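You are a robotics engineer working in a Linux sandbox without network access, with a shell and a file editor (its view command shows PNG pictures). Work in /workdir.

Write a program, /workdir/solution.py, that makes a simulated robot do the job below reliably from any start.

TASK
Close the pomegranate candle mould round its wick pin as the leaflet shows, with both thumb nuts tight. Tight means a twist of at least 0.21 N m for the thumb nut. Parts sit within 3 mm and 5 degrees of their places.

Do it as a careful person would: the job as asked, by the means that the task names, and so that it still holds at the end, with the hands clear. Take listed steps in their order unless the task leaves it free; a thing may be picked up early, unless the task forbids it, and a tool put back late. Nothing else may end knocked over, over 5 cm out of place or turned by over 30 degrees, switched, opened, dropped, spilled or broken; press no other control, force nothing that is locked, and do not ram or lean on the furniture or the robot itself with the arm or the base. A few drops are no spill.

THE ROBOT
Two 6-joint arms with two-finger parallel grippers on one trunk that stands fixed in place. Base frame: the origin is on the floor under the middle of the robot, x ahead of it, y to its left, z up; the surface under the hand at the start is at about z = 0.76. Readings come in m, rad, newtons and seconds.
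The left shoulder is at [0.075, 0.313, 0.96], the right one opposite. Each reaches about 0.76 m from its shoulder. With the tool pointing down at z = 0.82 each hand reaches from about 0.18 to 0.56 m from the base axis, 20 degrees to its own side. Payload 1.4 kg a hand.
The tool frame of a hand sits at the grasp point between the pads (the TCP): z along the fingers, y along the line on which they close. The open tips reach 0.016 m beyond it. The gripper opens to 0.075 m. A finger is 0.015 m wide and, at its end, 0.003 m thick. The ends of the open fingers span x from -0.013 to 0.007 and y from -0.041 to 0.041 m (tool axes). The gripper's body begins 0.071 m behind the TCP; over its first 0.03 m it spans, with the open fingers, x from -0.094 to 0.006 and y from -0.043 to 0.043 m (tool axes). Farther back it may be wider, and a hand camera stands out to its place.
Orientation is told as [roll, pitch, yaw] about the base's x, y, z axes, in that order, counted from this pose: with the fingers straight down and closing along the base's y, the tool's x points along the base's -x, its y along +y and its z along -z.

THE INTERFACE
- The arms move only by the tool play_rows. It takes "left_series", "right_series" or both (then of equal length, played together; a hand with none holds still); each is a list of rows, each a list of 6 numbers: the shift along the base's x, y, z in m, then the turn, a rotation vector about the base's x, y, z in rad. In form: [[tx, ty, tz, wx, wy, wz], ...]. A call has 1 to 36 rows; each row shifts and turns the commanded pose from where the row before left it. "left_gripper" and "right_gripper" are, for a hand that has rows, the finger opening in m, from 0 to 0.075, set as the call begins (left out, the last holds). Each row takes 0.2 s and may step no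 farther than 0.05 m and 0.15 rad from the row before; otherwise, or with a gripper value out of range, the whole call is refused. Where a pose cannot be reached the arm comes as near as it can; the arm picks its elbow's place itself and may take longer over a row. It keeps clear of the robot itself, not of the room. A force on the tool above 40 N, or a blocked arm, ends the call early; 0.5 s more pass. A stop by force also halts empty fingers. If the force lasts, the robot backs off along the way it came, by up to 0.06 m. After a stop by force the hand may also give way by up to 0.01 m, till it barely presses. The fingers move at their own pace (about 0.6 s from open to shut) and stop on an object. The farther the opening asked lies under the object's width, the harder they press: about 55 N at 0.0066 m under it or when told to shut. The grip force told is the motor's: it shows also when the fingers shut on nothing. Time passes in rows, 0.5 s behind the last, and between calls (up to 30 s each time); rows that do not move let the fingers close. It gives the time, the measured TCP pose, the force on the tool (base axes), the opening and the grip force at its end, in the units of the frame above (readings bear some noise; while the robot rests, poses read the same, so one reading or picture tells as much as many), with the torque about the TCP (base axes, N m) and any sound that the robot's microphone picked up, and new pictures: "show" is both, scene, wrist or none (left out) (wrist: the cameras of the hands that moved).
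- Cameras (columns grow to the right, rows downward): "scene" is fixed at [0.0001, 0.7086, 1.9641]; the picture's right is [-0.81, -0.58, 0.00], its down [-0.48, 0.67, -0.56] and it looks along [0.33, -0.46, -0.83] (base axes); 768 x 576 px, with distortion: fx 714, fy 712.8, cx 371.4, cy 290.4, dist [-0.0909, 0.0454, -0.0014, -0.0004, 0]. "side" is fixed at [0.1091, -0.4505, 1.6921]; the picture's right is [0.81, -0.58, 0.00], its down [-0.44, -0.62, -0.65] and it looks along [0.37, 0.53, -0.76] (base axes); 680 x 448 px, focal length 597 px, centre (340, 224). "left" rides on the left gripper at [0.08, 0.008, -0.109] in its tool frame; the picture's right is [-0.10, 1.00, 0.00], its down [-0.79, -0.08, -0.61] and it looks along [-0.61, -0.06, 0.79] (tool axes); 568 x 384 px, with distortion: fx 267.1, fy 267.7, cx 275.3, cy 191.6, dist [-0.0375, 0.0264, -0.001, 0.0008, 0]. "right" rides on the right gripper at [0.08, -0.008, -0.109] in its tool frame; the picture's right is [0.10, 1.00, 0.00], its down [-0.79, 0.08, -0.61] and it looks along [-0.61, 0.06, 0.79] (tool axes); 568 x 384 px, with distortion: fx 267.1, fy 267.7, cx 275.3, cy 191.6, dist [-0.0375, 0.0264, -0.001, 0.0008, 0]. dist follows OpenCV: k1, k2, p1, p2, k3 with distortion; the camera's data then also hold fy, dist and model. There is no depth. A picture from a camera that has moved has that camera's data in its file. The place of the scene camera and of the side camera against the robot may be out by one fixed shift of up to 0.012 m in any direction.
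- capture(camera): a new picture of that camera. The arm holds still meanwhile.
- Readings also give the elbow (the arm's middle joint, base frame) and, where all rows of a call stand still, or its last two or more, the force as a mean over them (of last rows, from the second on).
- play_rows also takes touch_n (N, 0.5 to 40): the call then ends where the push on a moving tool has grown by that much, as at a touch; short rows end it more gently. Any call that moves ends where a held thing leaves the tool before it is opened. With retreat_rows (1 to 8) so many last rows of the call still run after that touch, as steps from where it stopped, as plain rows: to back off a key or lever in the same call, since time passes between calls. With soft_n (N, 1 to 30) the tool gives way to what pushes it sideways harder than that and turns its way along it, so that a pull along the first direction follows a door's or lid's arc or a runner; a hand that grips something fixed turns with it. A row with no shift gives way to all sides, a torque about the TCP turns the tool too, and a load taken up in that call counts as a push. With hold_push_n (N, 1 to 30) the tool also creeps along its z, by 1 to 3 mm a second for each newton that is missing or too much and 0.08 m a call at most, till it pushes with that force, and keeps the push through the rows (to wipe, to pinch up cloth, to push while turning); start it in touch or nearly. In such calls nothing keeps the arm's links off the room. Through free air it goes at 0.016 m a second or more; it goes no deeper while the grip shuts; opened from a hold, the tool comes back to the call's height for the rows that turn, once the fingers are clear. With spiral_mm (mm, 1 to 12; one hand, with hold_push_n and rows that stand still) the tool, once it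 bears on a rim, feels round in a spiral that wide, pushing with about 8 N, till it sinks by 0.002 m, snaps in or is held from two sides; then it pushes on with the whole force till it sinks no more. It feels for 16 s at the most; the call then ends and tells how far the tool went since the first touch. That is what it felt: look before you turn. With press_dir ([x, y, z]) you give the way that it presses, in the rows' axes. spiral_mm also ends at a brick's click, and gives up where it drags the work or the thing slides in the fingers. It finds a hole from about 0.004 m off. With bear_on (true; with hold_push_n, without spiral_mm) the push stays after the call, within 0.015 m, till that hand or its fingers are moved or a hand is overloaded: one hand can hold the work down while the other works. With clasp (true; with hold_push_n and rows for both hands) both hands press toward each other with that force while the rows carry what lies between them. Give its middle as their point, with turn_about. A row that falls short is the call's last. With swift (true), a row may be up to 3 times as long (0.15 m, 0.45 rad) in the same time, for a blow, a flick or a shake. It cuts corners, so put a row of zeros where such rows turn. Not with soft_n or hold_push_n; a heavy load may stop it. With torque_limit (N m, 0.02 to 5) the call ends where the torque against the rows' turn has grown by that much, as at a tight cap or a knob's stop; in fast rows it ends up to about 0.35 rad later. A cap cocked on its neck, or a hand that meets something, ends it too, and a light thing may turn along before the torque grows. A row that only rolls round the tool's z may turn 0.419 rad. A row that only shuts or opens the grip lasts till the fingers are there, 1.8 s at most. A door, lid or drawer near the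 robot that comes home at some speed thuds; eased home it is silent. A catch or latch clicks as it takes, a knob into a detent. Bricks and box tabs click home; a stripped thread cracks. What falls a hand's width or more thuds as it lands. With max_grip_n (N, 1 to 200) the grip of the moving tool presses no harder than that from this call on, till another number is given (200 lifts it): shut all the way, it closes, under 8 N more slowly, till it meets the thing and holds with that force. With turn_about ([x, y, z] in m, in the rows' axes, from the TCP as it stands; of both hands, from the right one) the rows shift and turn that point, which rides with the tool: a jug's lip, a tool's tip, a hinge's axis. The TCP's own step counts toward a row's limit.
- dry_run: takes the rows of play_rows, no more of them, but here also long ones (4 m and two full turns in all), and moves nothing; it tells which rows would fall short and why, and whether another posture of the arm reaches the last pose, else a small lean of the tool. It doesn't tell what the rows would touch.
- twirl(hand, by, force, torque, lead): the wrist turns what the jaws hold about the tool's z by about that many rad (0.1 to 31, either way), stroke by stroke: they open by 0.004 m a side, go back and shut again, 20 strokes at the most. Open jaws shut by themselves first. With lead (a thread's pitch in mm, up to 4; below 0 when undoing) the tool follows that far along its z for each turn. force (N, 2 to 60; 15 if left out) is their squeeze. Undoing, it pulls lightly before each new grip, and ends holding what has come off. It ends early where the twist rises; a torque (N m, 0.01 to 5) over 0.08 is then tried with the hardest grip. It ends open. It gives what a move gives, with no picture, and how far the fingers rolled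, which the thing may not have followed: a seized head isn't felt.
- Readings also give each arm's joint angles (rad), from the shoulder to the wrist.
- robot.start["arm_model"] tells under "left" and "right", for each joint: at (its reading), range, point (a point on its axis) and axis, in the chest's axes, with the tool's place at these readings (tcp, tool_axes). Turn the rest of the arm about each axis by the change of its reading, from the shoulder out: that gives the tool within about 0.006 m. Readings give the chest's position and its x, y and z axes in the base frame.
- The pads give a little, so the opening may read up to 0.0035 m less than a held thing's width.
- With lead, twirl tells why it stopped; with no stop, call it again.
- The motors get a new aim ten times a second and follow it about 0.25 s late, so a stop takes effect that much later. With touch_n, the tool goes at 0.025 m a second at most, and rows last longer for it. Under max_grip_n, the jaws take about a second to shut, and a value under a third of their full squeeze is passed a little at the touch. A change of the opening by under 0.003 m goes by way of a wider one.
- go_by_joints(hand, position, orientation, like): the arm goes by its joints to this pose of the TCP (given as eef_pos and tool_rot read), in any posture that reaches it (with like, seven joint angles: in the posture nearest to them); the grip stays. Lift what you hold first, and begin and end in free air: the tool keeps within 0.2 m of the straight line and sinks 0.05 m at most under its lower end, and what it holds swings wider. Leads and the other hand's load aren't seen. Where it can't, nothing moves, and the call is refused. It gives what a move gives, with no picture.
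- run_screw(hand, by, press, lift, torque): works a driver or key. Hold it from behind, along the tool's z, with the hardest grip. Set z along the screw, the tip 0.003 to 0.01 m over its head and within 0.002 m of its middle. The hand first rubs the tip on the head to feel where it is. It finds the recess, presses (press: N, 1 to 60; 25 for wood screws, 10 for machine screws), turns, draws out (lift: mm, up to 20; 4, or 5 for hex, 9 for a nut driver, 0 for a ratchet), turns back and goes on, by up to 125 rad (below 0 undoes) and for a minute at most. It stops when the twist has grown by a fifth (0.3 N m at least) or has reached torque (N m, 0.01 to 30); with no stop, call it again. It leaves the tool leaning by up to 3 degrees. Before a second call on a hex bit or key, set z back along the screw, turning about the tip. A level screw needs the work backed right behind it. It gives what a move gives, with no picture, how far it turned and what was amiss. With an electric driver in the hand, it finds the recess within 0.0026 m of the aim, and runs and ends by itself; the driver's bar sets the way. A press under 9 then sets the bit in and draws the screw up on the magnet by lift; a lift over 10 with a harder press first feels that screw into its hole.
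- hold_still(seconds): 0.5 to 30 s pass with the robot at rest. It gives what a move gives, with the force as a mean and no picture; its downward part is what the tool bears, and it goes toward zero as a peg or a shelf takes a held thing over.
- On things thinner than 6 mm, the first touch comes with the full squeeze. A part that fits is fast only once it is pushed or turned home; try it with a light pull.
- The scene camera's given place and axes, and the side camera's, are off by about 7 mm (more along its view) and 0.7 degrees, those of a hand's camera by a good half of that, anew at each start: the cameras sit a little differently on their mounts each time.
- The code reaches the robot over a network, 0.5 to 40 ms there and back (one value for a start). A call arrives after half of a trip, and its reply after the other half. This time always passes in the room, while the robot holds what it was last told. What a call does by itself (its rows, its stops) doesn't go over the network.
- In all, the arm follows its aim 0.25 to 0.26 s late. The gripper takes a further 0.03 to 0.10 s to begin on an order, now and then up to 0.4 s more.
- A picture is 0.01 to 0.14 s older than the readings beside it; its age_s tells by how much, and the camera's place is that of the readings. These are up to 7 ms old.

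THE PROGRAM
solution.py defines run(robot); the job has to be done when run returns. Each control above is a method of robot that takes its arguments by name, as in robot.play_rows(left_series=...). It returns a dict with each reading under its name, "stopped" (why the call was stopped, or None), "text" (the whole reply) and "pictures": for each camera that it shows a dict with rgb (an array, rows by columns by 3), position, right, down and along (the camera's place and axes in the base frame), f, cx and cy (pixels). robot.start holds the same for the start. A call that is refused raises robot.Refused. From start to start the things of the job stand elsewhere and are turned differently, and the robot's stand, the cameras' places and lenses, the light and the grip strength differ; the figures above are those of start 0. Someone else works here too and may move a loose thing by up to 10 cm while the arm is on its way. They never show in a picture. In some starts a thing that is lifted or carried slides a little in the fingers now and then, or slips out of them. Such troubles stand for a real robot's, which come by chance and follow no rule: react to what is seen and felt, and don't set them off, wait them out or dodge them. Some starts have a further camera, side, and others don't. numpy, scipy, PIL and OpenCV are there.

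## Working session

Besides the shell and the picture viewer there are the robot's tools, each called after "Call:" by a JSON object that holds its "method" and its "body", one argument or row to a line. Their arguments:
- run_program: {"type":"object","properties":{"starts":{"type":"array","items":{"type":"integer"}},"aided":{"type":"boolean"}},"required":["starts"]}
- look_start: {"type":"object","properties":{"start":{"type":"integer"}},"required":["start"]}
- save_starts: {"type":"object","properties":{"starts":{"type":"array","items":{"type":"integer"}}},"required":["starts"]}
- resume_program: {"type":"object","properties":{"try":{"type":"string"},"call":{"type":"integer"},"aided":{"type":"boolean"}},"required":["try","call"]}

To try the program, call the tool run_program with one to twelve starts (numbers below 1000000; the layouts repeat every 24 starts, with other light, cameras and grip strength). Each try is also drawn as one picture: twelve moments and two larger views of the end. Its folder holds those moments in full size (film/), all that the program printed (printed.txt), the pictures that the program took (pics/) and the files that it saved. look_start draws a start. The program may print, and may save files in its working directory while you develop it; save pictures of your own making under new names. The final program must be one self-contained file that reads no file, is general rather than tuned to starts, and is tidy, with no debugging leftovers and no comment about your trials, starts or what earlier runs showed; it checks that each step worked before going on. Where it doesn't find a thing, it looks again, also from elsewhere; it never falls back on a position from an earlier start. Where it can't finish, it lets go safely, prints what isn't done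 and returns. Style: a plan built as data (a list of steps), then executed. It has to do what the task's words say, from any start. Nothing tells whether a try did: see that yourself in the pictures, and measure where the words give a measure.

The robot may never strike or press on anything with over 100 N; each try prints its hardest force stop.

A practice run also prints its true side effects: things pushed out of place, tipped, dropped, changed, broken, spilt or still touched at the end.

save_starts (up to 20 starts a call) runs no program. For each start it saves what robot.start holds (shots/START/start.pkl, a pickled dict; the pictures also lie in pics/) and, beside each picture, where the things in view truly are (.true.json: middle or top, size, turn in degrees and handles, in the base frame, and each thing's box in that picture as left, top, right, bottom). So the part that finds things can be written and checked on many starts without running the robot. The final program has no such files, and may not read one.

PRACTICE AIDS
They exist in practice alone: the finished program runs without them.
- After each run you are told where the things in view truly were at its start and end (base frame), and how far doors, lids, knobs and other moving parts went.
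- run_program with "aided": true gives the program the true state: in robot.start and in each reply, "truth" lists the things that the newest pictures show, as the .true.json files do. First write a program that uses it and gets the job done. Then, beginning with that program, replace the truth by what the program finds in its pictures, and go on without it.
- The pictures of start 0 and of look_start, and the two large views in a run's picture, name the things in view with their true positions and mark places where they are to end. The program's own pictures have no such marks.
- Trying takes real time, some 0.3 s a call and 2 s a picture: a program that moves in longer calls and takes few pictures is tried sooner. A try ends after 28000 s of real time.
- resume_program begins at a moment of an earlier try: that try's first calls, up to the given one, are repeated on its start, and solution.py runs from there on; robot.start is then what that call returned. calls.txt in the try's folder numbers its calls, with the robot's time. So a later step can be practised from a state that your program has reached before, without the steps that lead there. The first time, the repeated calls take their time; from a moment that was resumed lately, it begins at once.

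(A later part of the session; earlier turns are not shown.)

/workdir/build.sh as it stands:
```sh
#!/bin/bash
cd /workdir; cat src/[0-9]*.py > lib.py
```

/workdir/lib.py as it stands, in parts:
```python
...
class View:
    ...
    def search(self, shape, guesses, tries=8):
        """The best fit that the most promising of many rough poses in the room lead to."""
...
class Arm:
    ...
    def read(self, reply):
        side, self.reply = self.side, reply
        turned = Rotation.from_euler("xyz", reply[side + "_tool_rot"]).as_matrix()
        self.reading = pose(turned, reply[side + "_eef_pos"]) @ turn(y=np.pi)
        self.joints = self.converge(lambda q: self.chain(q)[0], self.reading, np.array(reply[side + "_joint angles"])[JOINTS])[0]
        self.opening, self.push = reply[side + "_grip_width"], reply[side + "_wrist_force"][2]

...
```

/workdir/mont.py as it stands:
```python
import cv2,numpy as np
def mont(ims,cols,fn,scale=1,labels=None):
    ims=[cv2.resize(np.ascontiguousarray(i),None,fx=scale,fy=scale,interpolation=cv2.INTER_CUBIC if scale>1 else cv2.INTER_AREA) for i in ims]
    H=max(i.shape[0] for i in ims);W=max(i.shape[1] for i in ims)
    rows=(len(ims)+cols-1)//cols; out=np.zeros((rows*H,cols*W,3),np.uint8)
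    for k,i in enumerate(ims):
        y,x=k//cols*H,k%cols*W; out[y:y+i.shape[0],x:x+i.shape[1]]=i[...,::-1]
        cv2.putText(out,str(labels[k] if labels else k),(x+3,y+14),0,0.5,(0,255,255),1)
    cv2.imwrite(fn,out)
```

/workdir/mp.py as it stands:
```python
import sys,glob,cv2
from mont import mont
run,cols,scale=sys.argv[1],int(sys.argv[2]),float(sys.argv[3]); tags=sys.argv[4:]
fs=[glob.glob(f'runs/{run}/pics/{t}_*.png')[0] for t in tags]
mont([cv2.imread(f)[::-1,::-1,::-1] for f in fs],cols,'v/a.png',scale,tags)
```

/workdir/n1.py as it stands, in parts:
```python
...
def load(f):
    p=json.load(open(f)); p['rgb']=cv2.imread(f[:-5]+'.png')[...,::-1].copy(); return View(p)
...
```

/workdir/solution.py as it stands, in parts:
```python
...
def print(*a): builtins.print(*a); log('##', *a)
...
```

```bash
cd /workdir; sh build.sh; cp lib.py solution.py; rm -rf src_v11; cp -r src src_v11; cp lib.py final_v11.py; md5sum solution.py; python3 - <<'E'
import ast,builtins,re
src=open('/workdir/solution.py').read(); t=ast.parse(src)
names={n.id for n in ast.walk(t) if isinstance(n,ast.Name) and isinstance(n.ctx,ast.Load)}
defs={n.id for n in ast.walk(t) if isinstance(n,ast.Name) and isinstance(n.ctx,ast.Store)}|{n.name for n in ast.walk(t) if isinstance(n,(ast.FunctionDef,ast.ClassDef))}|{a.arg for n in ast.walk(t) if isinstance(n,ast.arguments) for a in n.args+n.kwonlyargs+[x for x in (n.vararg,n.kwarg) if x]}|{a.asname or a.name for n in ast.walk(t) if isinstance(n,(ast.Import,ast.ImportFrom)) for a in n.names}|{n.name for n in ast.walk(t) if isinstance(n,ast.ExceptHandler)}
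print('undefined',names-defs-set(dir(builtins)))
print('unused',[d for d in defs if d and len(re.findall(r'\b'+d+r'\b',src))<2])
attrs={n.attr for n in ast.walk(t) if isinstance(n,ast.Attribute) and isinstance(n.value,ast.Name) and n.value.id=='self'}
print('self.x unknown',[a for a in attrs if a not in defs and not re.search(r'self\.'+a+r'\b[^\n(]*=',src)])
E
```

```text
f2781fbb30e8d2a6691a239f13917468  solution.py
undefined set()
unused []
self.x unknown []
```

Call:
{"method": "run_program", "body": {
  "starts": [412,413,414,415,416,417,418,419,420,421,422,423]
}}

```text
start 412: the program ran to its end; ended at 1268 s after 661 calls; force stops 0; side effects: none; picture: runs/049_start412/film.png
truly, at the start (base frame, m): mould clamp plate middle [0.451, 0.046, 0.803], turned -101.0 degrees; lower mould half middle [0.633, 0.243, 0.786], turned -86.0 degrees; wick pin middle [0.569, 0.276, 0.815], turned -91.0 degrees; upper mould half middle [0.641, -0.263, 0.784], turned -8.0 degrees; thumb nut middle [0.536, -0.359, 0.769], turned 51.0 degrees; thumb nut middle [0.517, -0.13, 0.778], turned -111.0 degrees; craft stick middle [0.47, 0.485, 0.761], turned -92.0 degrees; upper mould board middle [0.516, -0.223, 0.764], turned -90.0 degrees; craft stick middle [0.483, 0.474, 0.761], turned -92.0 degrees; craft stick middle [0.497, 0.491, 0.761], turned -90.0 degrees; craft stick middle [0.512, 0.469, 0.761], turned -88.0 degrees; craft stick middle [0.537, 0.497, 0.761], turned -81.0 degrees; kitchen scale tare button middle [0.164, 0.775, 0.779], slid to -0.0 (shut 0.0, open 0.002); lower mould board middle [0.508, 0.276, 0.775], turned -91.0 degrees; craft stick middle [0.582, 0.465, 0.761], turned -66.0 degrees; kitchen scale middle [0.25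, 0.83, 0.769], turned -90.0 degrees
truly, at the end (base frame, m): mould clamp plate middle [0.451, 0.047, 0.803], turned -101.0 degrees; lower mould half middle [0.451, 0.047, 0.791], turned -101.0 degrees; wick pin middle [0.45, 0.046, 0.818], turned -118.0 degrees; upper mould half middle [0.451, 0.046, 0.823], turned -101.0 degrees; thumb nut middle [0.46, 0.092, 0.847], turned -88.0 degrees; thumb nut middle [0.442, 0.002, 0.847], turned 158.0 degrees; sponge middle [0.225, -0.63, 0.776]; craft stick middle [0.47, 0.485, 0.761], turned -92.0 degrees; craft stick middle [0.483, 0.474, 0.761], turned -92.0 degrees; craft stick middle [0.497, 0.491, 0.761], turned -90.0 degrees; craft stick middle [0.512, 0.469, 0.761], turned -88.0 degrees; craft stick middle [0.537, 0.497, 0.761], turned -81.0 degrees; lower mould board middle [0.508, 0.276, 0.775], turned -91.0 degrees; upper mould board middle [0.516, -0.223, 0.764], turned -90.0 degrees; craft stick middle [0.582, 0.465, 0.761], turned -66.0 degrees; steel wax pitcher middle [0.613, -0.526, 0.808], turned 60.0 degrees
truly, parts that move: kitchen scale tare button slides from 0 (shut) to 2 (open) mm: -0 at the start, -0 to -0 on the way, -0 at the end; left hot plate heat dial turns from 210 (shut) to 0 (open) degrees: 210 at the start, 210 to 210 on the way, 210 at the end
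The wick pin stands within 2.1 degrees of upright.
The thumb nut holds against 0.43 N m.
The thumb nut holds against 0.43 N m.
The thumb nut holds against 0.41 N m.
The wick pin stands within 1.5 degrees of upright.
The mould is closed and both thumb nuts are tight.

start 413: the program ran to its end; ended at 1111 s after 579 calls; force stops 0; side effects: none; picture: runs/049_start413/film.png
truly, at the start (base frame, m): mould clamp plate middle [0.43, 0.063, 0.803], turned -170.0 degrees; lower mould half middle [0.546, 0.326, 0.786], turned -88.0 degrees; wick pin middle [0.57, 0.244, 0.816], turned -90.0 degrees; upper mould half middle [0.624, -0.333, 0.784], turned -125.0 degrees; thumb nut middle [0.55, -0.303, 0.778], turned -86.0 degrees; thumb nut middle [0.65, -0.17, 0.778], turned -77.0 degrees; sponge middle [0.225, -0.63, 0.776]; craft stick middle [0.47, 0.485, 0.761], turned -92.0 degrees; craft stick middle [0.482, 0.474, 0.761], turned -91.0 degrees; craft stick middle [0.497, 0.491, 0.761], turned -90.0 degrees; craft stick middle [0.512, 0.469, 0.761], turned -88.0 degrees; craft stick middle [0.537, 0.497, 0.761], turned -81.0 degrees; trivet middle [0.45, -0.71, 0.769], turned -85.0 degrees; candle snuffer middle [0.258, -0.77, 0.775], turned 174.0 degrees; craft stick middle [0.582, 0.465, 0.761], turned -66.0 degrees; upper mould board middle [0.527, -0.245, 0.764], turned -93.0 degrees
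truly, at the end (base frame, m): mould clamp plate middle [0.429, 0.064, 0.803], turned -170.0 degrees; lower mould half middle [0.429, 0.065, 0.791], turned 10.0 degrees; wick pin middle [0.428, 0.064, 0.818], turned -120.0 degrees; upper mould half middle [0.43, 0.064, 0.823], turned -170.0 degrees; thumb nut middle [0.474, 0.072, 0.847], turned 125.0 degrees; thumb nut middle [0.384, 0.056, 0.847], turned -175.0 degrees; craft stick middle [0.47, 0.485, 0.761], turned -92.0 degrees; craft stick middle [0.482, 0.474, 0.761], turned -91.0 degrees; sponge middle [0.225, -0.63, 0.776]; craft stick middle [0.497, 0.491, 0.761], turned -90.0 degrees; craft stick middle [0.512, 0.469, 0.761], turned -88.0 degrees; craft stick middle [0.537, 0.497, 0.761], turned -81.0 degrees; lower mould board middle [0.509, 0.243, 0.775], turned -90.0 degrees; upper mould board middle [0.527, -0.245, 0.764], turned -93.0 degrees; craft stick middle [0.582, 0.465, 0.761], turned -66.0 degrees; steel wax pitcher middle [0.613, -0.526, 0.808], turned 60.0 degrees
truly, parts that move: left hot plate heat dial turns from 210 (shut) to 0 (open) degrees: 210 at the start, 210 to 210 on the way, 210 at the end
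The wick pin stands within 1.8 degrees of upright.
The thumb nut holds against 0.45 N m.
The thumb nut holds against 0.47 N m.
The thumb nut holds against 0.39 N m.
The wick pin stands within 1.9 degrees of upright.
The mould is closed and both thumb nuts are tight.

start 414: the program ran to its end; ended at 1458 s after 778 calls; force stops 0; side effects: none; picture: runs/049_start414/film.png
truly, at the start (base frame, m): mould clamp plate middle [0.442, 0.024, 0.803], turned -90.0 degrees; lower mould half middle [0.494, 0.176, 0.786], turned 23.0 degrees; wick pin middle [0.528, 0.28, 0.816], turned -83.0 degrees; upper mould half middle [0.469, -0.321, 0.784], turned 14.0 degrees; thumb nut middle [0.635, -0.172, 0.778], turned -7.0 degrees; thumb nut middle [0.694, -0.266, 0.769], turned -121.0 degrees; craft stick middle [0.47, 0.485, 0.761], turned -92.0 degrees; craft stick middle [0.483, 0.474, 0.761], turned -92.0 degrees; craft stick middle [0.497, 0.491, 0.761], turned -90.0 degrees; upper mould board middle [0.525, -0.25, 0.764], turned -77.0 degrees; craft stick middle [0.512, 0.469, 0.761], turned -88.0 degrees; craft stick middle [0.537, 0.497, 0.761], turned -81.0 degrees; lower mould board middle [0.468, 0.271, 0.775], turned -83.0 degrees; craft stick middle [0.582, 0.465, 0.761], turned -66.0 degrees; kitchen scale middle [0.25, 0.83, 0.769], turned -90.0 degrees
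truly, at the end (base frame, m): mould clamp plate middle [0.442, 0.024, 0.803], turned -90.0 degrees; lower mould half middle [0.442, 0.024, 0.791], turned -90.0 degrees; wick pin middle [0.441, 0.024, 0.818], turned -107.0 degrees; upper mould half middle [0.443, 0.024, 0.823], turned -90.0 degrees; thumb nut middle [0.442, 0.07, 0.847], turned -50.0 degrees; thumb nut middle [0.443, -0.022, 0.847], turned -72.0 degrees; craft stick middle [0.47, 0.485, 0.761], turned -92.0 degrees; sponge middle [0.225, -0.63, 0.776]; craft stick middle [0.483, 0.474, 0.761], turned -92.0 degrees; craft stick middle [0.497, 0.491, 0.761], turned -90.0 degrees; lower mould board middle [0.468, 0.271, 0.775], turned -82.0 degrees; craft stick middle [0.512, 0.469, 0.761], turned -88.0 degrees; craft stick middle [0.537, 0.497, 0.761], turned -81.0 degrees; craft stick middle [0.582, 0.465, 0.761], turned -66.0 degrees; upper mould board middle [0.525, -0.25, 0.764], turned -77.0 degrees; trivet middle [0.45, -0.71, 0.769], turned -85.0 degrees
truly, parts that move: left hot plate heat dial turns from 210 (shut) to 0 (open) degrees: 210 at the start, 210 to 210 on the way, 210 at the end; kitchen scale tare button slides from 0 (shut) to 2 (open) mm: -0 at the start, -0 to -0 on the way, -0 at the end
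The wick pin stands within 2.6 degrees of upright.
The thumb nut holds against 0.41 N m.
The thumb nut holds against 0.46 N m.
The thumb nut holds against 0.39 N m.
The wick pin stands within 2.1 degrees of upright.
The mould is closed and both thumb nuts are tight.

start 415: the program ran to its end; ended at 1371 s after 743 calls; force stops 0; side effects: none; picture: runs/049_start415/film.png
truly, at the start (base frame, m): mould clamp plate middle [0.447, -0.019, 0.803], turned -98.0 degrees; lower mould half middle [0.609, 0.299, 0.786], turned -130.0 degrees; wick pin middle [0.568, 0.216, 0.816], turned -91.0 degrees; upper mould half middle [0.401, -0.182, 0.783], turned 152.0 degrees; thumb nut middle [0.54, -0.362, 0.778], turned 62.0 degrees; thumb nut middle [0.593, -0.1, 0.769], turned 159.0 degrees; craft stick middle [0.47, 0.435, 0.761], turned -92.0 degrees; craft stick middle [0.483, 0.424, 0.761], turned -92.0 degrees; craft stick middle [0.497, 0.441, 0.761], turned -90.0 degrees; craft stick middle [0.512, 0.419, 0.761], turned -88.0 degrees; upper mould board middle [0.526, -0.271, 0.764], turned -91.0 degrees; craft stick middle [0.537, 0.447, 0.761], turned -81.0 degrees; craft stick middle [0.582, 0.415, 0.761], turned -66.0 degrees; lower mould board middle [0.507, 0.216, 0.775], turned -91.0 degrees; kitchen scale middle [0.25, 0.78, 0.769], turned -90.0 degrees; wax pellet tub middle [0.445, 0.79, 0.815], turned -70.0 degrees
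truly, at the end (base frame, m): mould clamp plate middle [0.448, -0.019, 0.803], turned -98.0 degrees; lower mould half middle [0.447, -0.02, 0.791], turned 82.0 degrees; wick pin middle [0.448, -0.021, 0.818], turned -116.0 degrees; upper mould half middle [0.448, -0.019, 0.823], turned -97.0 degrees; thumb nut middle [0.454, 0.026, 0.847], turned -62.0 degrees; thumb nut middle [0.441, -0.065, 0.847], turned 135.0 degrees; craft stick middle [0.47, 0.435, 0.761], turned -92.0 degrees; craft stick middle [0.483, 0.424, 0.761], turned -92.0 degrees; craft stick middle [0.497, 0.441, 0.761], turned -90.0 degrees; craft stick middle [0.512, 0.419, 0.761], turned -88.0 degrees; sponge middle [0.225, -0.68, 0.776]; craft stick middle [0.537, 0.447, 0.761], turned -81.0 degrees; upper mould board middle [0.526, -0.271, 0.764], turned -91.0 degrees; craft stick middle [0.582, 0.415, 0.761], turned -66.0 degrees; lower mould board middle [0.507, 0.216, 0.775], turned -91.0 degrees; steel wax pitcher middle [0.613, -0.576, 0.808], turned 60.0 degrees
truly, parts that move: kitchen scale tare button slides from 0 (shut) to 2 (open) mm: -0 at the start, -0 to -0 on the way, -0 at the end; left hot plate heat dial turns from 210 (shut) to 0 (open) degrees: 210 at the start, 210 to 210 on the way, 210 at the end
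The wick pin stands within 2.8 degrees of upright.
The thumb nut holds against 0.42 N m.
The thumb nut holds against 0.41 N m.
The thumb nut holds against 0.39 N m.
The wick pin stands within 2.4 degrees of upright.
The mould is closed and both thumb nuts are tight.

start 416: the program ran to its end; ended at 1098 s after 573 calls; force stops 0; side effects: none; picture: runs/049_start416/film.png
truly, at the start (base frame, m): mould clamp plate middle [0.455, -0.052, 0.803], turned -64.0 degrees; lower mould half middle [0.465, 0.238, 0.786], turned 0.0 degrees; wick pin middle [0.508, 0.191, 0.816], turned -85.0 degrees; upper mould half middle [0.458, -0.435, 0.784], turned -138.0 degrees; thumb nut middle [0.574, -0.137, 0.769], turned -56.0 degrees; thumb nut middle [0.539, -0.202, 0.769], turned 101.0 degrees; craft stick middle [0.47, 0.385, 0.761], turned -92.0 degrees; craft stick middle [0.483, 0.374, 0.761], turned -92.0 degrees; craft stick middle [0.497, 0.391, 0.761], turned -90.0 degrees; kitchen scale middle [0.25, 0.73, 0.769], turned -90.0 degrees; craft stick middle [0.512, 0.369, 0.761], turned -88.0 degrees; craft stick middle [0.537, 0.397, 0.761], turned -81.0 degrees; wax pellet tub middle [0.445, 0.74, 0.815], turned -70.0 degrees; upper mould board middle [0.519, -0.362, 0.764], turned -86.0 degrees; lower mould board middle [0.448, 0.185, 0.775], turned -85.0 degrees; craft stick middle [0.582, 0.365, 0.761], turned -66.0 degrees
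truly, at the end (base frame, m): mould clamp plate middle [0.454, -0.052, 0.803], turned -64.0 degrees; lower mould half middle [0.454, -0.052, 0.791], turned -64.0 degrees; wick pin middle [0.456, -0.052, 0.818], turned -77.0 degrees; upper mould half middle [0.454, -0.053, 0.823], turned -64.0 degrees; thumb nut middle [0.434, -0.011, 0.847], turned 174.0 degrees; thumb nut middle [0.475, -0.093, 0.847], turned -39.0 degrees; craft stick middle [0.47, 0.385, 0.761], turned -92.0 degrees; craft stick middle [0.483, 0.374, 0.761], turned -92.0 degrees; craft stick middle [0.497, 0.391, 0.761], turned -90.0 degrees; upper mould board middle [0.519, -0.362, 0.764], turned -86.0 degrees; craft stick middle [0.512, 0.369, 0.761], turned -88.0 degrees; craft stick middle [0.537, 0.397, 0.761], turned -81.0 degrees; lower mould board middle [0.448, 0.185, 0.775], turned -85.0 degrees; kitchen scale middle [0.25, 0.73, 0.769], turned -90.0 degrees; sponge middle [0.225, -0.73, 0.776]; craft stick middle [0.582, 0.365, 0.761], turned -66.0 degrees
truly, parts that move: kitchen scale tare button slides from 0 (shut) to 2 (open) mm: -0 at the start, -0 to -0 on the way, -0 at the end; left hot plate heat dial turns from 210 (shut) to 0 (open) degrees: 210 at the start, 210 to 210 on the way, 210 at the end
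The wick pin stands within 2.2 degrees of upright.
The thumb nut holds against 0.39 N m.
The thumb nut holds against 0.44 N m.
The thumb nut holds against 0.43 N m.
The wick pin stands within 1.2 degrees of upright.
The mould is closed and both thumb nuts are tight.

start 417: the program ran to its end; ended at 1295 s after 674 calls; force stops 0; side effects: none; picture: runs/049_start417/film.png
truly, at the start (base frame, m): mould clamp plate middle [0.456, 0.043, 0.803], turned -83.0 degrees; lower mould half middle [0.372, 0.234, 0.786], turned -113.0 degrees; wick pin middle [0.549, 0.307, 0.816], turned -93.0 degrees; upper mould half middle [0.471, -0.131, 0.784], turned -42.0 degrees; thumb nut middle [0.584, -0.315, 0.769], turned 91.0 degrees; thumb nut middle [0.582, -0.149, 0.778], turned 179.0 degrees; upper mould board middle [0.544, -0.189, 0.764], turned -90.0 degrees; lower mould board middle [0.488, 0.31, 0.775], turned -93.0 degrees
truly, at the end (base frame, m): mould clamp plate middle [0.457, 0.043, 0.803], turned -84.0 degrees; lower mould half middle [0.457, 0.043, 0.791], turned 97.0 degrees; wick pin middle [0.456, 0.044, 0.818], turned -127.0 degrees; upper mould half middle [0.457, 0.043, 0.823], turned -83.0 degrees; thumb nut middle [0.452, 0.089, 0.847], turned -1.0 degrees; thumb nut middle [0.462, -0.002, 0.847], turned 57.0 degrees; sponge middle [0.225, -0.58, 0.776]; craft stick middle [0.47, 0.535, 0.761], turned -92.0 degrees; craft stick middle [0.483, 0.524, 0.761], turned -92.0 degrees; lower mould board middle [0.488, 0.31, 0.775], turned -93.0 degrees; craft stick middle [0.497, 0.541, 0.761], turned -90.0 degrees; craft stick middle [0.512, 0.519, 0.761], turned -88.0 degrees; craft stick middle [0.537, 0.547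, 0.761], turned -81.0 degrees; trivet middle [0.45, -0.66, 0.769], turned -85.0 degrees; candle snuffer middle [0.257, -0.72, 0.775], turned 174.0 degrees; craft stick middle [0.582, 0.515, 0.761], turned -66.0 degrees
truly, parts that move: left hot plate heat dial turns from 210 (shut) to 0 (open) degrees: 210 at the start, 210 to 210 on the way, 210 at the end; right hot plate heat dial turns from 210 (shut) to 0 (open) degrees: 210 at the start, 210 to 210 on the way, 210 at the end
The wick pin stands within 2.2 degrees of upright.
The thumb nut holds against 0.50 N m.
The thumb nut holds against 0.39 N m.
The thumb nut holds against 0.47 N m.
The wick pin stands within 1.9 degrees of upright.
The mould is closed and both thumb nuts are tight.

start 418: the program ran to its end; ended at 1333 s after 714 calls; force stops 0; side effects: none; picture: runs/049_start418/film.png
truly, at the start (base frame, m): mould clamp plate middle [0.452, -0.012, 0.803], turned -96.0 degrees; lower mould half middle [0.461, 0.285, 0.786], turned 2.0 degrees; wick pin middle [0.561, 0.207, 0.816], turned -86.0 degrees; upper mould half middle [0.375, -0.268, 0.783], turned -110.0 degrees; thumb nut middle [0.558, -0.348, 0.778], turned -59.0 degrees; thumb nut middle [0.556, -0.078, 0.769], turned 97.0 degrees; upper mould board middle [0.512, -0.268, 0.764], turned -94.0 degrees; lower mould board middle [0.5, 0.201, 0.775], turned -86.0 degrees
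truly, at the end (base frame, m): mould clamp plate middle [0.452, -0.012, 0.803], turned -96.0 degrees; lower mould half middle [0.452, -0.013, 0.791], turned -96.0 degrees; wick pin middle [0.452, -0.014, 0.818], turned -117.0 degrees; upper mould half middle [0.452, -0.012, 0.823], turned -96.0 degrees; thumb nut middle [0.447, -0.058, 0.847], turned -180.0 degrees; thumb nut middle [0.457, 0.033, 0.847], turned -62.0 degrees; craft stick middle [0.47, 0.435, 0.761], turned -92.0 degrees; craft stick middle [0.482, 0.424, 0.761], turned -91.0 degrees; craft stick middle [0.497, 0.441, 0.761], turned -90.0 degrees; craft stick middle [0.512, 0.419, 0.761], turned -88.0 degrees; sponge middle [0.225, -0.68, 0.776]; craft stick middle [0.537, 0.447, 0.761], turned -81.0 degrees; upper mould board middle [0.512, -0.268, 0.764], turned -94.0 degrees; craft stick middle [0.582, 0.415, 0.761], turned -66.0 degrees; lower mould board middle [0.5, 0.201, 0.775], turned -86.0 degrees; steel wax pitcher middle [0.613, -0.576, 0.808], turned 60.0 degrees
truly, parts that move: kitchen scale tare button slides from 0 (shut) to 2 (open) mm: -0 at the start, -0 to -0 on the way, -0 at the end; left hot plate heat dial turns from 210 (shut) to 0 (open) degrees: 210 at the start, 210 to 210 on the way, 210 at the end
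The wick pin stands within 2.3 degrees of upright.
To start the second thumb nut: the thumb nut isn't where it was.
The thumb nut holds against 0.41 N m.
The thumb nut holds against 0.45 N m.
The thumb nut holds against 0.45 N m.
The wick pin stands within 1.3 degrees of upright.
The mould is closed and both thumb nuts are tight.

start 419: the program ran to its end; ended at 1393 s after 753 calls; force stops 0; side effects: none; picture: runs/049_start419/film.png
truly, at the start (base frame, m): mould clamp plate middle [0.444, -0.097, 0.803], turned -71.0 degrees; lower mould half middle [0.415, 0.224, 0.786], turned -38.0 degrees; wick pin middle [0.573, 0.143, 0.816], turned -99.0 degrees; upper mould half middle [0.388, -0.255, 0.783], turned -12.0 degrees; thumb nut middle [0.526, -0.223, 0.772], turned 58.0 degrees; thumb nut middle [0.505, -0.428, 0.778], turned -55.0 degrees; sponge middle [0.225, -0.73, 0.776]; lower mould board middle [0.513, 0.152, 0.775], turned -99.0 degrees; upper mould board middle [0.51, -0.34, 0.764], turned -90.0 degrees; candle snuffer middle [0.257, -0.87, 0.775], turned 174.0 degrees; craft stick middle [0.483, 0.374, 0.761], turned -92.0 degrees; craft stick middle [0.47, 0.385, 0.761], turned -92.0 degrees; trivet middle [0.45, -0.81, 0.769], turned -85.0 degrees; craft stick middle [0.512, 0.369, 0.761], turned -88.0 degrees
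truly, at the end (base frame, m): mould clamp plate middle [0.444, -0.097, 0.803], turned -71.0 degrees; lower mould half middle [0.444, -0.097, 0.791], turned -71.0 degrees; wick pin middle [0.443, -0.099, 0.818], turned -137.0 degrees; upper mould half middle [0.444, -0.096, 0.823], turned -71.0 degrees; thumb nut middle [0.429, -0.054, 0.847], turned -75.0 degrees; thumb nut middle [0.459, -0.14, 0.847], turned -163.0 degrees; craft stick middle [0.47, 0.385, 0.761], turned -92.0 degrees; craft stick middle [0.483, 0.374, 0.761], turned -92.0 degrees; craft stick middle [0.497, 0.391, 0.761], turned -90.0 degrees; craft stick middle [0.512, 0.369, 0.761], turned -88.0 degrees; craft stick middle [0.537, 0.397, 0.761], turned -81.0 degrees; upper mould board middle [0.51, -0.34, 0.764], turned -90.0 degrees; kitchen scale tare button middle [0.164, 0.675, 0.779], slid to -0.0 (shut 0.0, open 0.002); sponge middle [0.225, -0.73, 0.776]; craft stick middle [0.582, 0.365, 0.761], turned -66.0 degrees; kitchen scale middle [0.25, 0.73, 0.769], turned -90.0 degrees
truly, parts that move: kitchen scale tare button slides from 0 (shut) to 2 (open) mm: -0 at the start, -0 to -0 on the way, -0 at the end; left hot plate heat dial turns from 210 (shut) to 0 (open) degrees: 210 at the start, 210 to 210 on the way, 210 at the end
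The wick pin stands within 1.1 degrees of upright.
The thumb nut holds against 0.40 N m.
The thumb nut holds against 0.45 N m.
The thumb nut holds against 0.48 N m.
The wick pin stands within 2.2 degrees of upright.
The mould is closed and both thumb nuts are tight.

start 420: the program ran to its end; ended at 1307 s after 690 calls; force stops 0; side effects: none; picture: runs/049_start420/film.png
truly, at the start (base frame, m): mould clamp plate middle [0.436, -0.027, 0.803], turned -101.0 degrees; lower mould half middle [0.447, 0.168, 0.786], turned 164.0 degrees; wick pin middle [0.509, 0.239, 0.816], turned -90.0 degrees; upper mould half middle [0.578, -0.398, 0.784], turned 6.0 degrees; thumb nut middle [0.544, -0.311, 0.778], turned -29.0 degrees; thumb nut middle [0.533, -0.175, 0.769], turned 121.0 degrees; sponge middle [0.225, -0.68, 0.776]; craft stick middle [0.47, 0.435, 0.761], turned -92.0 degrees; craft stick middle [0.483, 0.424, 0.761], turned -92.0 degrees; craft stick middle [0.497, 0.441, 0.761], turned -90.0 degrees; craft stick middle [0.512, 0.419, 0.761], turned -88.0 degrees; craft stick middle [0.537, 0.447, 0.761], turned -81.0 degrees; lower mould board middle [0.448, 0.238, 0.775], turned -90.0 degrees; upper mould board middle [0.514, -0.339, 0.764], turned -79.0 degrees; craft stick middle [0.582, 0.415, 0.761], turned -66.0 degrees; kitchen scale middle [0.25, 0.78, 0.769], turned -90.0 degrees
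truly, at the end (base frame, m): mould clamp plate middle [0.437, -0.027, 0.803], turned -100.0 degrees; lower mould half middle [0.438, -0.027, 0.791], turned 80.0 degrees; wick pin middle [0.438, -0.025, 0.818], turned -136.0 degrees; upper mould half middle [0.437, -0.027, 0.823], turned -100.0 degrees; thumb nut middle [0.445, 0.018, 0.847], turned 172.0 degrees; thumb nut middle [0.429, -0.073, 0.847], turned 150.0 degrees; craft stick middle [0.47, 0.435, 0.761], turned -92.0 degrees; craft stick middle [0.483, 0.424, 0.761], turned -92.0 degrees; craft stick middle [0.497, 0.441, 0.761], turned -90.0 degrees; upper mould board middle [0.514, -0.339, 0.764], turned -79.0 degrees; lower mould board middle [0.448, 0.238, 0.775], turned -90.0 degrees; sponge middle [0.225, -0.68, 0.776]; craft stick middle [0.537, 0.447, 0.761], turned -81.0 degrees; craft stick middle [0.582, 0.415, 0.761], turned -66.0 degrees; steel wax pitcher middle [0.613, -0.576, 0.808], turned 60.0 degrees; trivet middle [0.45, -0.76, 0.769], turned -85.0 degrees
truly, parts that move: kitchen scale tare button slides from 0 (shut) to 2 (open) mm: -0 at the start, -0 to -0 on the way, -0 at the end; left hot plate heat dial turns from 210 (shut) to 0 (open) degrees: 210 at the start, 210 to 210 on the way, 210 at the end; right hot plate heat dial turns from 210 (shut) to 0 (open) degrees: 210 at the start, 210 to 210 on the way, 210 at the end
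The wick pin stands within 2.2 degrees of upright.
To start the second thumb nut: the thumb nut isn't where it was.
The thumb nut holds against 0.44 N m.
The thumb nut holds against 0.45 N m.
The thumb nut holds against 0.42 N m.
The wick pin stands within 2.6 degrees of upright.
The mould is closed and both thumb nuts are tight.

start 421: the program ran to its end; ended at 1536 s after 851 calls; force stops 8, the hardest at 40 N; side effects: none; picture: runs/049_start421/film.png
truly, at the start (base frame, m): mould clamp plate middle [0.436, 0.099, 0.803], turned -87.0 degrees; lower mould half middle [0.372, 0.348, 0.785], turned 125.0 degrees; wick pin middle [0.571, 0.306, 0.816], turned -91.0 degrees; upper mould half middle [0.421, -0.183, 0.784], turned 90.0 degrees; thumb nut middle [0.604, -0.258, 0.769], turned -42.0 degrees; thumb nut middle [0.638, -0.175, 0.778], turned 65.0 degrees; sponge middle [0.225, -0.53, 0.776]; candle snuffer middle [0.258, -0.67, 0.775], turned 174.0 degrees; trivet middle [0.45, -0.61, 0.769], turned -85.0 degrees; lower mould board middle [0.51, 0.306, 0.775], turned -91.0 degrees; steel wax pitcher middle [0.613, -0.426, 0.808], turned 60.0 degrees; upper mould board middle [0.514, -0.121, 0.764], turned -85.0 degrees; steel wax pitcher middle [0.599, -0.637, 0.808], turned 30.0 degrees
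truly, at the end (base frame, m): mould clamp plate middle [0.436, 0.099, 0.803], turned -87.0 degrees; lower mould half middle [0.437, 0.099, 0.791], turned 93.0 degrees; wick pin middle [0.436, 0.101, 0.818], turned -112.0 degrees; upper mould half middle [0.436, 0.099, 0.823], turned -88.0 degrees; thumb nut middle [0.438, 0.053, 0.847], turned -136.0 degrees; thumb nut middle [0.434, 0.145, 0.847], turned -155.0 degrees; sponge middle [0.225, -0.53, 0.776]; trivet middle [0.45, -0.61, 0.769], turned -85.0 degrees; craft stick middle [0.47, 0.585, 0.761], turned -92.0 degrees; craft stick middle [0.482, 0.574, 0.761], turned -91.0 degrees; candle snuffer middle [0.258, -0.67, 0.775], turned 174.0 degrees; lower mould board middle [0.51, 0.306, 0.775], turned -91.0 degrees; craft stick middle [0.497, 0.591, 0.761], turned -90.0 degrees; craft stick middle [0.512, 0.569, 0.761], turned -88.0 degrees; steel wax pitcher middle [0.613, -0.426, 0.808], turned 60.0 degrees; craft stick middle [0.537, 0.597, 0.761], turned -81.0 degrees
truly, parts that move: left hot plate heat dial turns from 210 (shut) to 0 (open) degrees: 210 at the start, 210 to 210 on the way, 210 at the end; right hot plate heat dial turns from 210 (shut) to 0 (open) degrees: 210 at the start, 210 to 210 on the way, 210 at the end
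To put the lower half over the studs: the lower mould half isn't where it was.
The wick pin stands within 2.5 degrees of upright.
To start the second thumb nut: the thumb nut slipped out of the fingers.
To start the second thumb nut: the right hand was stopped on its way.
To start the second thumb nut: the right hand was stopped on its way.
To start the second thumb nut: the right hand was stopped on its way.
To start the second thumb nut: the right hand was stopped on its way.
To start the second thumb nut: the thumb nut slipped out of the fingers.
The thumb nut holds against 0.47 N m.
The thumb nut holds against 0.42 N m.
The thumb nut holds against 0.46 N m.
The wick pin stands within 2.5 degrees of upright.
The mould is closed and both thumb nuts are tight.

start 422: the program ran to its end; ended at 1174 s after 610 calls; force stops 0; side effects: none; picture: runs/049_start422/film.png
truly, at the start (base frame, m): mould clamp plate middle [0.459, -0.086, 0.803], turned -82.0 degrees; lower mould half middle [0.384, 0.091, 0.786], turned -97.0 degrees; wick pin middle [0.535, 0.156, 0.816], turned -99.0 degrees; upper mould half middle [0.417, -0.424, 0.784], turned -135.0 degrees; thumb nut middle [0.564, -0.432, 0.778], turned 12.0 degrees; thumb nut middle [0.643, -0.435, 0.778], turned -139.0 degrees; craft stick middle [0.47, 0.385, 0.761], turned -92.0 degrees; craft stick middle [0.483, 0.374, 0.761], turned -92.0 degrees; craft stick middle [0.497, 0.391, 0.761], turned -90.0 degrees; craft stick middle [0.512, 0.369, 0.761], turned -88.0 degrees; sponge middle [0.225, -0.73, 0.776]; craft stick middle [0.537, 0.397, 0.761], turned -81.0 degrees; craft stick middle [0.582, 0.365, 0.761], turned -66.0 degrees; lower mould board middle [0.474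, 0.165, 0.775], turned -99.0 degrees; kitchen scale middle [0.25, 0.73, 0.769], turned -90.0 degrees; upper mould board middle [0.509, -0.381, 0.764], turned -85.0 degrees
truly, at the end (base frame, m): mould clamp plate middle [0.459, -0.086, 0.803], turned -82.0 degrees; lower mould half middle [0.459, -0.086, 0.791], turned -82.0 degrees; wick pin middle [0.459, -0.086, 0.818], turned -173.0 degrees; upper mould half middle [0.459, -0.087, 0.823], turned -82.0 degrees; thumb nut middle [0.453, -0.041, 0.847], turned -102.0 degrees; thumb nut middle [0.465, -0.132, 0.847], turned -120.0 degrees; craft stick middle [0.47, 0.385, 0.761], turned -92.0 degrees; craft stick middle [0.483, 0.374, 0.761], turned -92.0 degrees; craft stick middle [0.497, 0.391, 0.761], turned -90.0 degrees; upper mould board middle [0.509, -0.381, 0.764], turned -85.0 degrees; craft stick middle [0.512, 0.369, 0.761], turned -88.0 degrees; craft stick middle [0.537, 0.397, 0.761], turned -81.0 degrees; sponge middle [0.225, -0.73, 0.776]; craft stick middle [0.582, 0.365, 0.761], turned -66.0 degrees; lower mould board middle [0.474, 0.165, 0.775], turned -99.0 degrees; kitchen scale middle [0.25, 0.73, 0.769], turned -90.0 degrees
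truly, parts that move: left hot plate heat dial turns from 210 (shut) to 0 (open) degrees: 210 at the start, 210 to 210 on the way, 210 at the end; kitchen scale tare button slides from 0 (shut) to 2 (open) mm: -0 at the start, -0 to -0 on the way, -0 at the end
The wick pin stands within 0.9 degrees of upright.
The thumb nut holds against 0.41 N m.
The thumb nut holds against 0.40 N m.
The thumb nut holds against 0.46 N m.
The wick pin stands within 0.8 degrees of upright.
The mould is closed and both thumb nuts are tight.

start 423: the program ran to its end; ended at 1125 s after 582 calls; force stops 0; side effects: none; picture: runs/049_start423/film.png
truly, at the start (base frame, m): mould clamp plate middle [0.441, -0.025, 0.803], turned -85.0 degrees; lower mould half middle [0.4, 0.14, 0.786], turned -99.0 degrees; wick pin middle [0.591, 0.186, 0.816], turned -90.0 degrees; upper mould half middle [0.475, -0.335, 0.784], turned 106.0 degrees; thumb nut middle [0.559, -0.366, 0.778], turned 104.0 degrees; thumb nut middle [0.692, -0.329, 0.769], turned -34.0 degrees; sponge middle [0.225, -0.68, 0.776]; craft stick middle [0.47, 0.435, 0.761], turned -92.0 degrees; craft stick middle [0.483, 0.424, 0.761], turned -92.0 degrees; craft stick middle [0.497, 0.441, 0.761], turned -90.0 degrees; craft stick middle [0.512, 0.419, 0.761], turned -88.0 degrees; craft stick middle [0.537, 0.447, 0.761], turned -81.0 degrees; kitchen scale tare button middle [0.164, 0.725, 0.779], slid to -0.0 (shut 0.0, open 0.002); craft stick middle [0.582, 0.415, 0.761], turned -66.0 degrees; candle snuffer middle [0.257, -0.82, 0.775], turned 174.0 degrees; trivet middle [0.45, -0.76, 0.769], turned -85.0 degrees
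truly, at the end (base frame, m): mould clamp plate middle [0.441, -0.025, 0.803], turned -85.0 degrees; lower mould half middle [0.442, -0.025, 0.791], turned -85.0 degrees; wick pin middle [0.441, -0.024, 0.818], turned -115.0 degrees; upper mould half middle [0.441, -0.025, 0.823], turned -84.0 degrees; thumb nut middle [0.445, -0.071, 0.847], turned 2.0 degrees; thumb nut middle [0.437, 0.021, 0.847], turned -145.0 degrees; craft stick middle [0.47, 0.435, 0.761], turned -92.0 degrees; craft stick middle [0.483, 0.424, 0.761], turned -92.0 degrees; craft stick middle [0.497, 0.441, 0.761], turned -90.0 degrees; craft stick middle [0.512, 0.419, 0.761], turned -88.0 degrees; sponge middle [0.225, -0.68, 0.776]; craft stick middle [0.537, 0.447, 0.761], turned -81.0 degrees; upper mould board middle [0.521, -0.287, 0.764], turned -82.0 degrees; craft stick middle [0.582, 0.415, 0.761], turned -66.0 degrees; kitchen scale tare button middle [0.164, 0.725, 0.779], slid to -0.0 (shut 0.0, open 0.002); lower mould board middle [0.53, 0.186, 0.775], turned -90.0 degrees
truly, parts that move: kitchen scale tare button slides from 0 (shut) to 2 (open) mm: -0 at the start, -0 to -0 on the way, -0 at the end; left hot plate heat dial turns from 210 (shut) to 0 (open) degrees: 210 at the start, 210 to 210 on the way, 210 at the end
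The wick pin stands within 1.5 degrees of upright.
The thumb nut holds against 0.41 N m.
The thumb nut holds against 0.44 N m.
The thumb nut holds against 0.40 N m.
The wick pin stands within 1.7 degrees of upright.
The mould is closed and both thumb nuts are tight.
```

```bash
cd /workdir; ls runs/049_start421 runs/049_start421/film; head -3 runs/049_start421/calls.txt | cut -c1-250; grep -n -i "stop" runs/049_start421/calls.txt | cut -c1-260 | head -20; ls runs/049_start421/pics | grep png | tr '\n' ' '
```

```text
runs/049_start421:
calls.txt
film
film.png
pics
printed.txt
solution.py

runs/049_start421/film:
00_0s.png
01_51s.png
02_95s.png
03_160s.png
04_227s.png
05_356s.png
06_500s.png
07_726s.png
08_854s.png
09_1061s.png
10_1244s.png
11_1536s.png
1 0.2 s capture
2 0.4 s capture
3 3.4 s play_rows
000_left.png 000_right.png 000_scene.png 000_side.png 001_left.png 002_right.png 005_left.png 009_left.png 013_left.png 017_left.png 020_left.png 024_left.png 030_right.png 034_right.png 038_right.png 042_right.png 045_right.png 049_right.png 054_left.png 058_left.png 061_left.png 065_left.png 069_left.png 074_right.png 078_right.png 081_right.png 085_right.png 088_right.png 092_right.png 097_left.png 100_left.png 105_right.png 109_right.png 114_left.png 117_left.png 121_left.png 126_left.png 130_left.png 133_left.png 136_left.png 140_left.png 149_left.png 152_left.png 158_left.png 170_left.png 174_left.png 177_left.png 180_left.png 185_left.png 193_left.png 197_left.png 202_left.png 214_left.png 217_left.png 221_left.png 224_left.png 227_left.png 230_left.png 241_left.png 244_left.png 248_left.png 251_left.png 254_left.png 257_left.png 268_left.png 271_left.png 274_left.png 277_left.png 282_right.png 285_right.png 288_right.png 297_right.png 317_right.png 320_right.png 325_left.png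 328_left.png 331_left.png 341_left.png 344_left.png 349_left.png 361_left.png 364_left.png 368_right.png 371_right.png 374_right.png 383_right.png 386_right.png 391_right.png 408_right.png 411_right.png 415_right.png 418_right.png 431_right.png 434_right.png 437_right.png 440_right.png 444_right.png 447_right.png 462_right.png 465_right.png 468_right.png 478_right.png 492_right.png 495_right.png 498_right.png 501_right.png 506_left.png 509_left.png 512_left.png 520_left.png 541_left.png 544_left.png 547_left.png 550_left.png 553_left.png 556_left.png 565_left.png 568_left.png 573_left.png 590_left.png 593_left.png 596_left.png 714_left.png 717_left.png 720_left.png 723_left.png 833_left.png 836_left.png 839_left.png 842_left.png 872_left.png 875_left.png 878_left.png 881_left.png 884_left.png 887_left.png 890_left.png 893_left.png 903_left.png 906_left.png 909_left.png 912_left.png 
```

View /workdir/runs/049_start421/film.png

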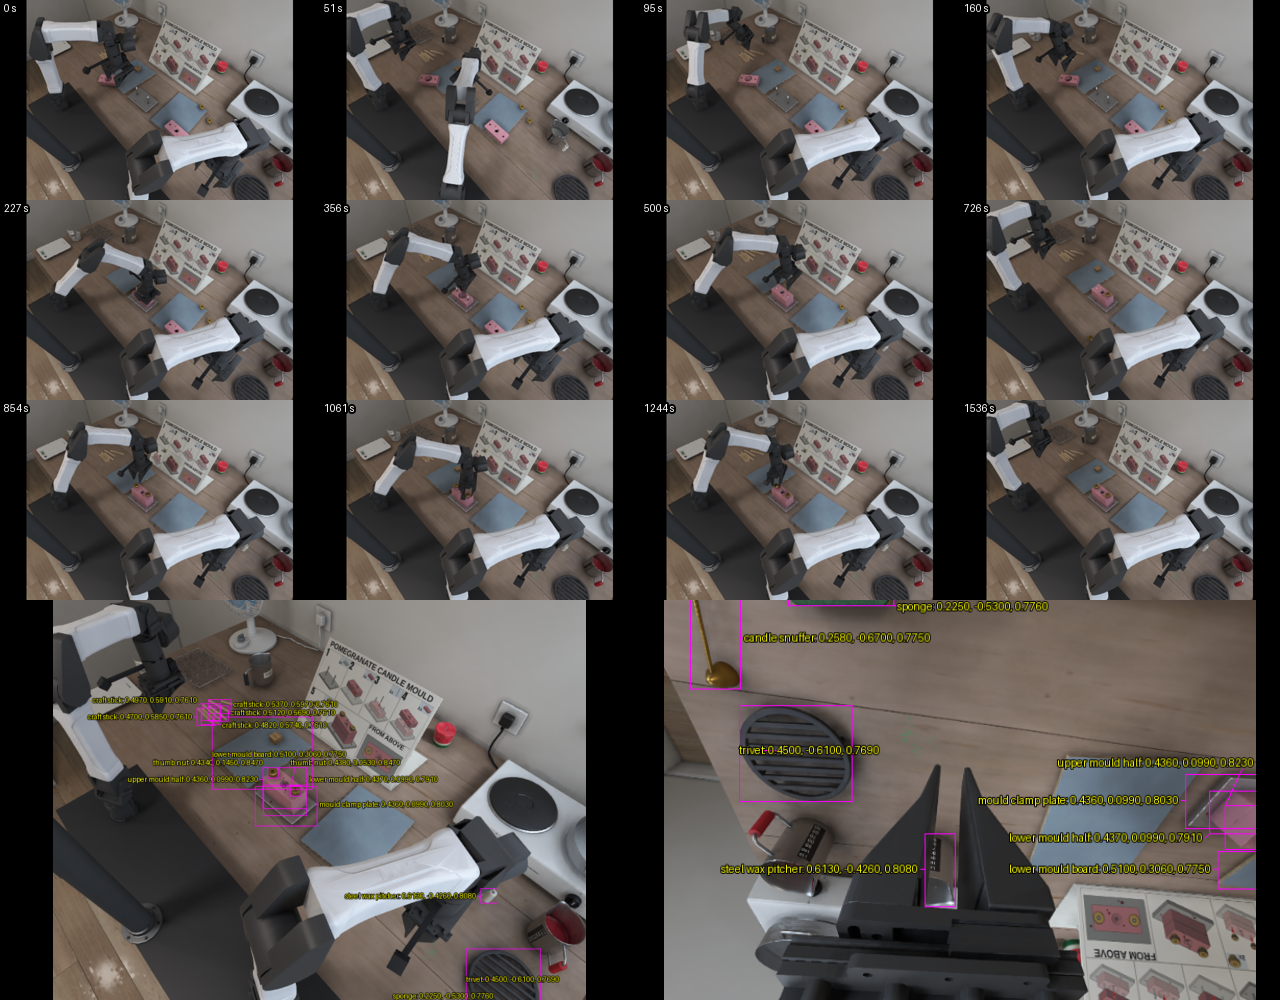

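```bash
cd /workdir; awk '$3!="play_rows"' runs/049_start421/calls.txt | awk '$1>355 && $1<470' | tr '\n' ';'; echo; python3 - <<'E'
import json,glob,numpy as np
for n in (383,386,391,408,411,415,418,431,434,437,440,444,447,462,465,468,478,492):
    d=json.load(open(glob.glob(f'runs/049_start421/pics/{n}_*.json')[0])); print(n,np.round(d['position'],3),np.round(d['along'],2))
E
python3 mp.py 049_start421 4 0.66 391 408 411 415 418 431 434 437 440 444 447 462
```

```text
356 560.0 s play_rows;357 561.1 s play_rows;358 562.8 s play_rows;359 564.1 s play_rows;360 565.3 s play_rows;361 567.0 s play_rows;362 571.2 s play_rows;363 571.9 s play_rows;364 571.9 s capture;365 577.7 s play_rows;366 578.4 s play_rows;367 578.4 s capture;368 580.5 s play_rows;369 581.2 s play_rows;370 581.9 s play_rows;371 581.9 s capture;372 583.7 s play_rows;373 584.4 s play_rows;374 584.4 s capture;375 586.1 s play_rows;376 586.8 s play_rows;377 588.3 s play_rows;378 589.4 s play_rows;379 591.6 s play_rows;380 593.6 s play_rows;381 594.6 s hold_still;382 595.7 s play_rows;383 597.0 s play_rows;384 599.4 s play_rows;385 600.1 s play_rows;386 600.1 s capture;387 602.8 s play_rows;388 603.5 s play_rows;389 603.5 s capture;390 607.3 s play_rows;391 608.0 s play_rows;392 608.0 s capture;393 612.4 s play_rows;394 613.1 s play_rows;395 613.1 s capture;396 616.4 s play_rows;397 617.1 s play_rows;398 617.1 s capture;399 621.6 s play_rows;400 622.4 s play_rows;401 622.4 s capture;402 630.7 s play_rows;403 631.7 s hold_still;404 632.8 s play_rows;405 635.2 s play_rows;406 636.2 s hold_still;407 642.1 s play_rows;408 643.1 s hold_still;409 644.2 s play_rows;410 646.0 s play_rows;411 647.0 s hold_still;412 654.1 s play_rows;413 654.9 s play_rows;414 655.6 s play_rows;415 655.6 s capture;416 657.6 s play_rows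;417 658.3 s play_rows;418 658.3 s capture;419 660.3 s play_rows;420 661.0 s play_rows;421 661.0 s capture;422 662.7 s play_rows;423 663.4 s play_rows;424 664.9 s play_rows;425 666.0 s play_rows;426 668.1 s play_rows;427 670.9 s play_rows;428 671.9 s play_rows;429 672.9 s hold_still;430 673.6 s play_rows;431 673.6 s capture;432 677.8 s play_rows;433 678.8 s hold_still;434 680.0 s play_rows;435 681.0 s hold_still;436 685.8 s play_rows;437 686.8 s hold_still;438 689.2 s play_rows;439 697.2 s play_rows;440 698.1 s play_rows;441 700.4 s play_rows;442 702.6 s play_rows;443 703.3 s play_rows;444 703.3 s capture;445 706.8 s play_rows;446 707.5 s play_rows;447 707.5 s capture;448 711.0 s play_rows;449 711.7 s play_rows;450 711.7 s capture;451 716.3 s play_rows;452 717.0 s play_rows;453 717.0 s capture;454 725.9 s play_rows;455 731.0 s play_rows;456 731.8 s play_rows;457 731.8 s capture;458 733.8 s play_rows;459 734.5 s play_rows;460 734.5 s capture;461 736.3 s play_rows;462 737.0 s play_rows;463 737.0 s capture;464 738.7 s play_rows;465 739.4 s play_rows;466 740.9 s play_rows;467 742.0 s play_rows;468 744.3 s play_rows;469 747.2 s play_rows;
383 [ 0.488 -0.258  0.984] [ 0.88  0.04 -0.48]
386 [ 0.327 -0.011  0.979] [ 0.38  0.79 -0.49]
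391 [ 0.383 -0.037  0.962] [ 0.38  0.79 -0.48]
408 [ 0.41  -0.056  0.975] [ 0.17  0.88 -0.44]
411 [ 0.509 -0.205  0.903] [ 0.94  0.26 -0.21]
415 [ 0.508 -0.204  0.876] [ 0.94  0.26 -0.22]
418 [ 0.507 -0.206  0.856] [ 0.94  0.26 -0.22]
431 [ 0.439 -0.217  0.984] [ 0.83  0.22 -0.51]
434 [ 0.419 -0.269  1.018] [ 0.74  0.1  -0.66]
437 [ 0.43  -0.144  0.967] [ 0.82  0.38 -0.42]
440 [ 0.506 -0.19   0.953] [ 0.92  0.26 -0.31]
444 [ 0.552 -0.275  0.94 ] [ 0.56  0.79 -0.26]
447 [ 0.502 -0.094  0.94 ] [ 0.89 -0.37 -0.25]
462 [ 0.601 -0.292  0.888] [ 0.26  0.96 -0.12]
465 [ 0.603 -0.291  0.865] [ 0.26  0.96 -0.13]
468 [ 0.603 -0.291  0.843] [ 0.27  0.95 -0.16]
478 [ 0.597 -0.289  0.929] [ 0.26  0.95 -0.17]
492 [ 0.272 -0.19   1.026] [-0.    0.74 -0.68]
```

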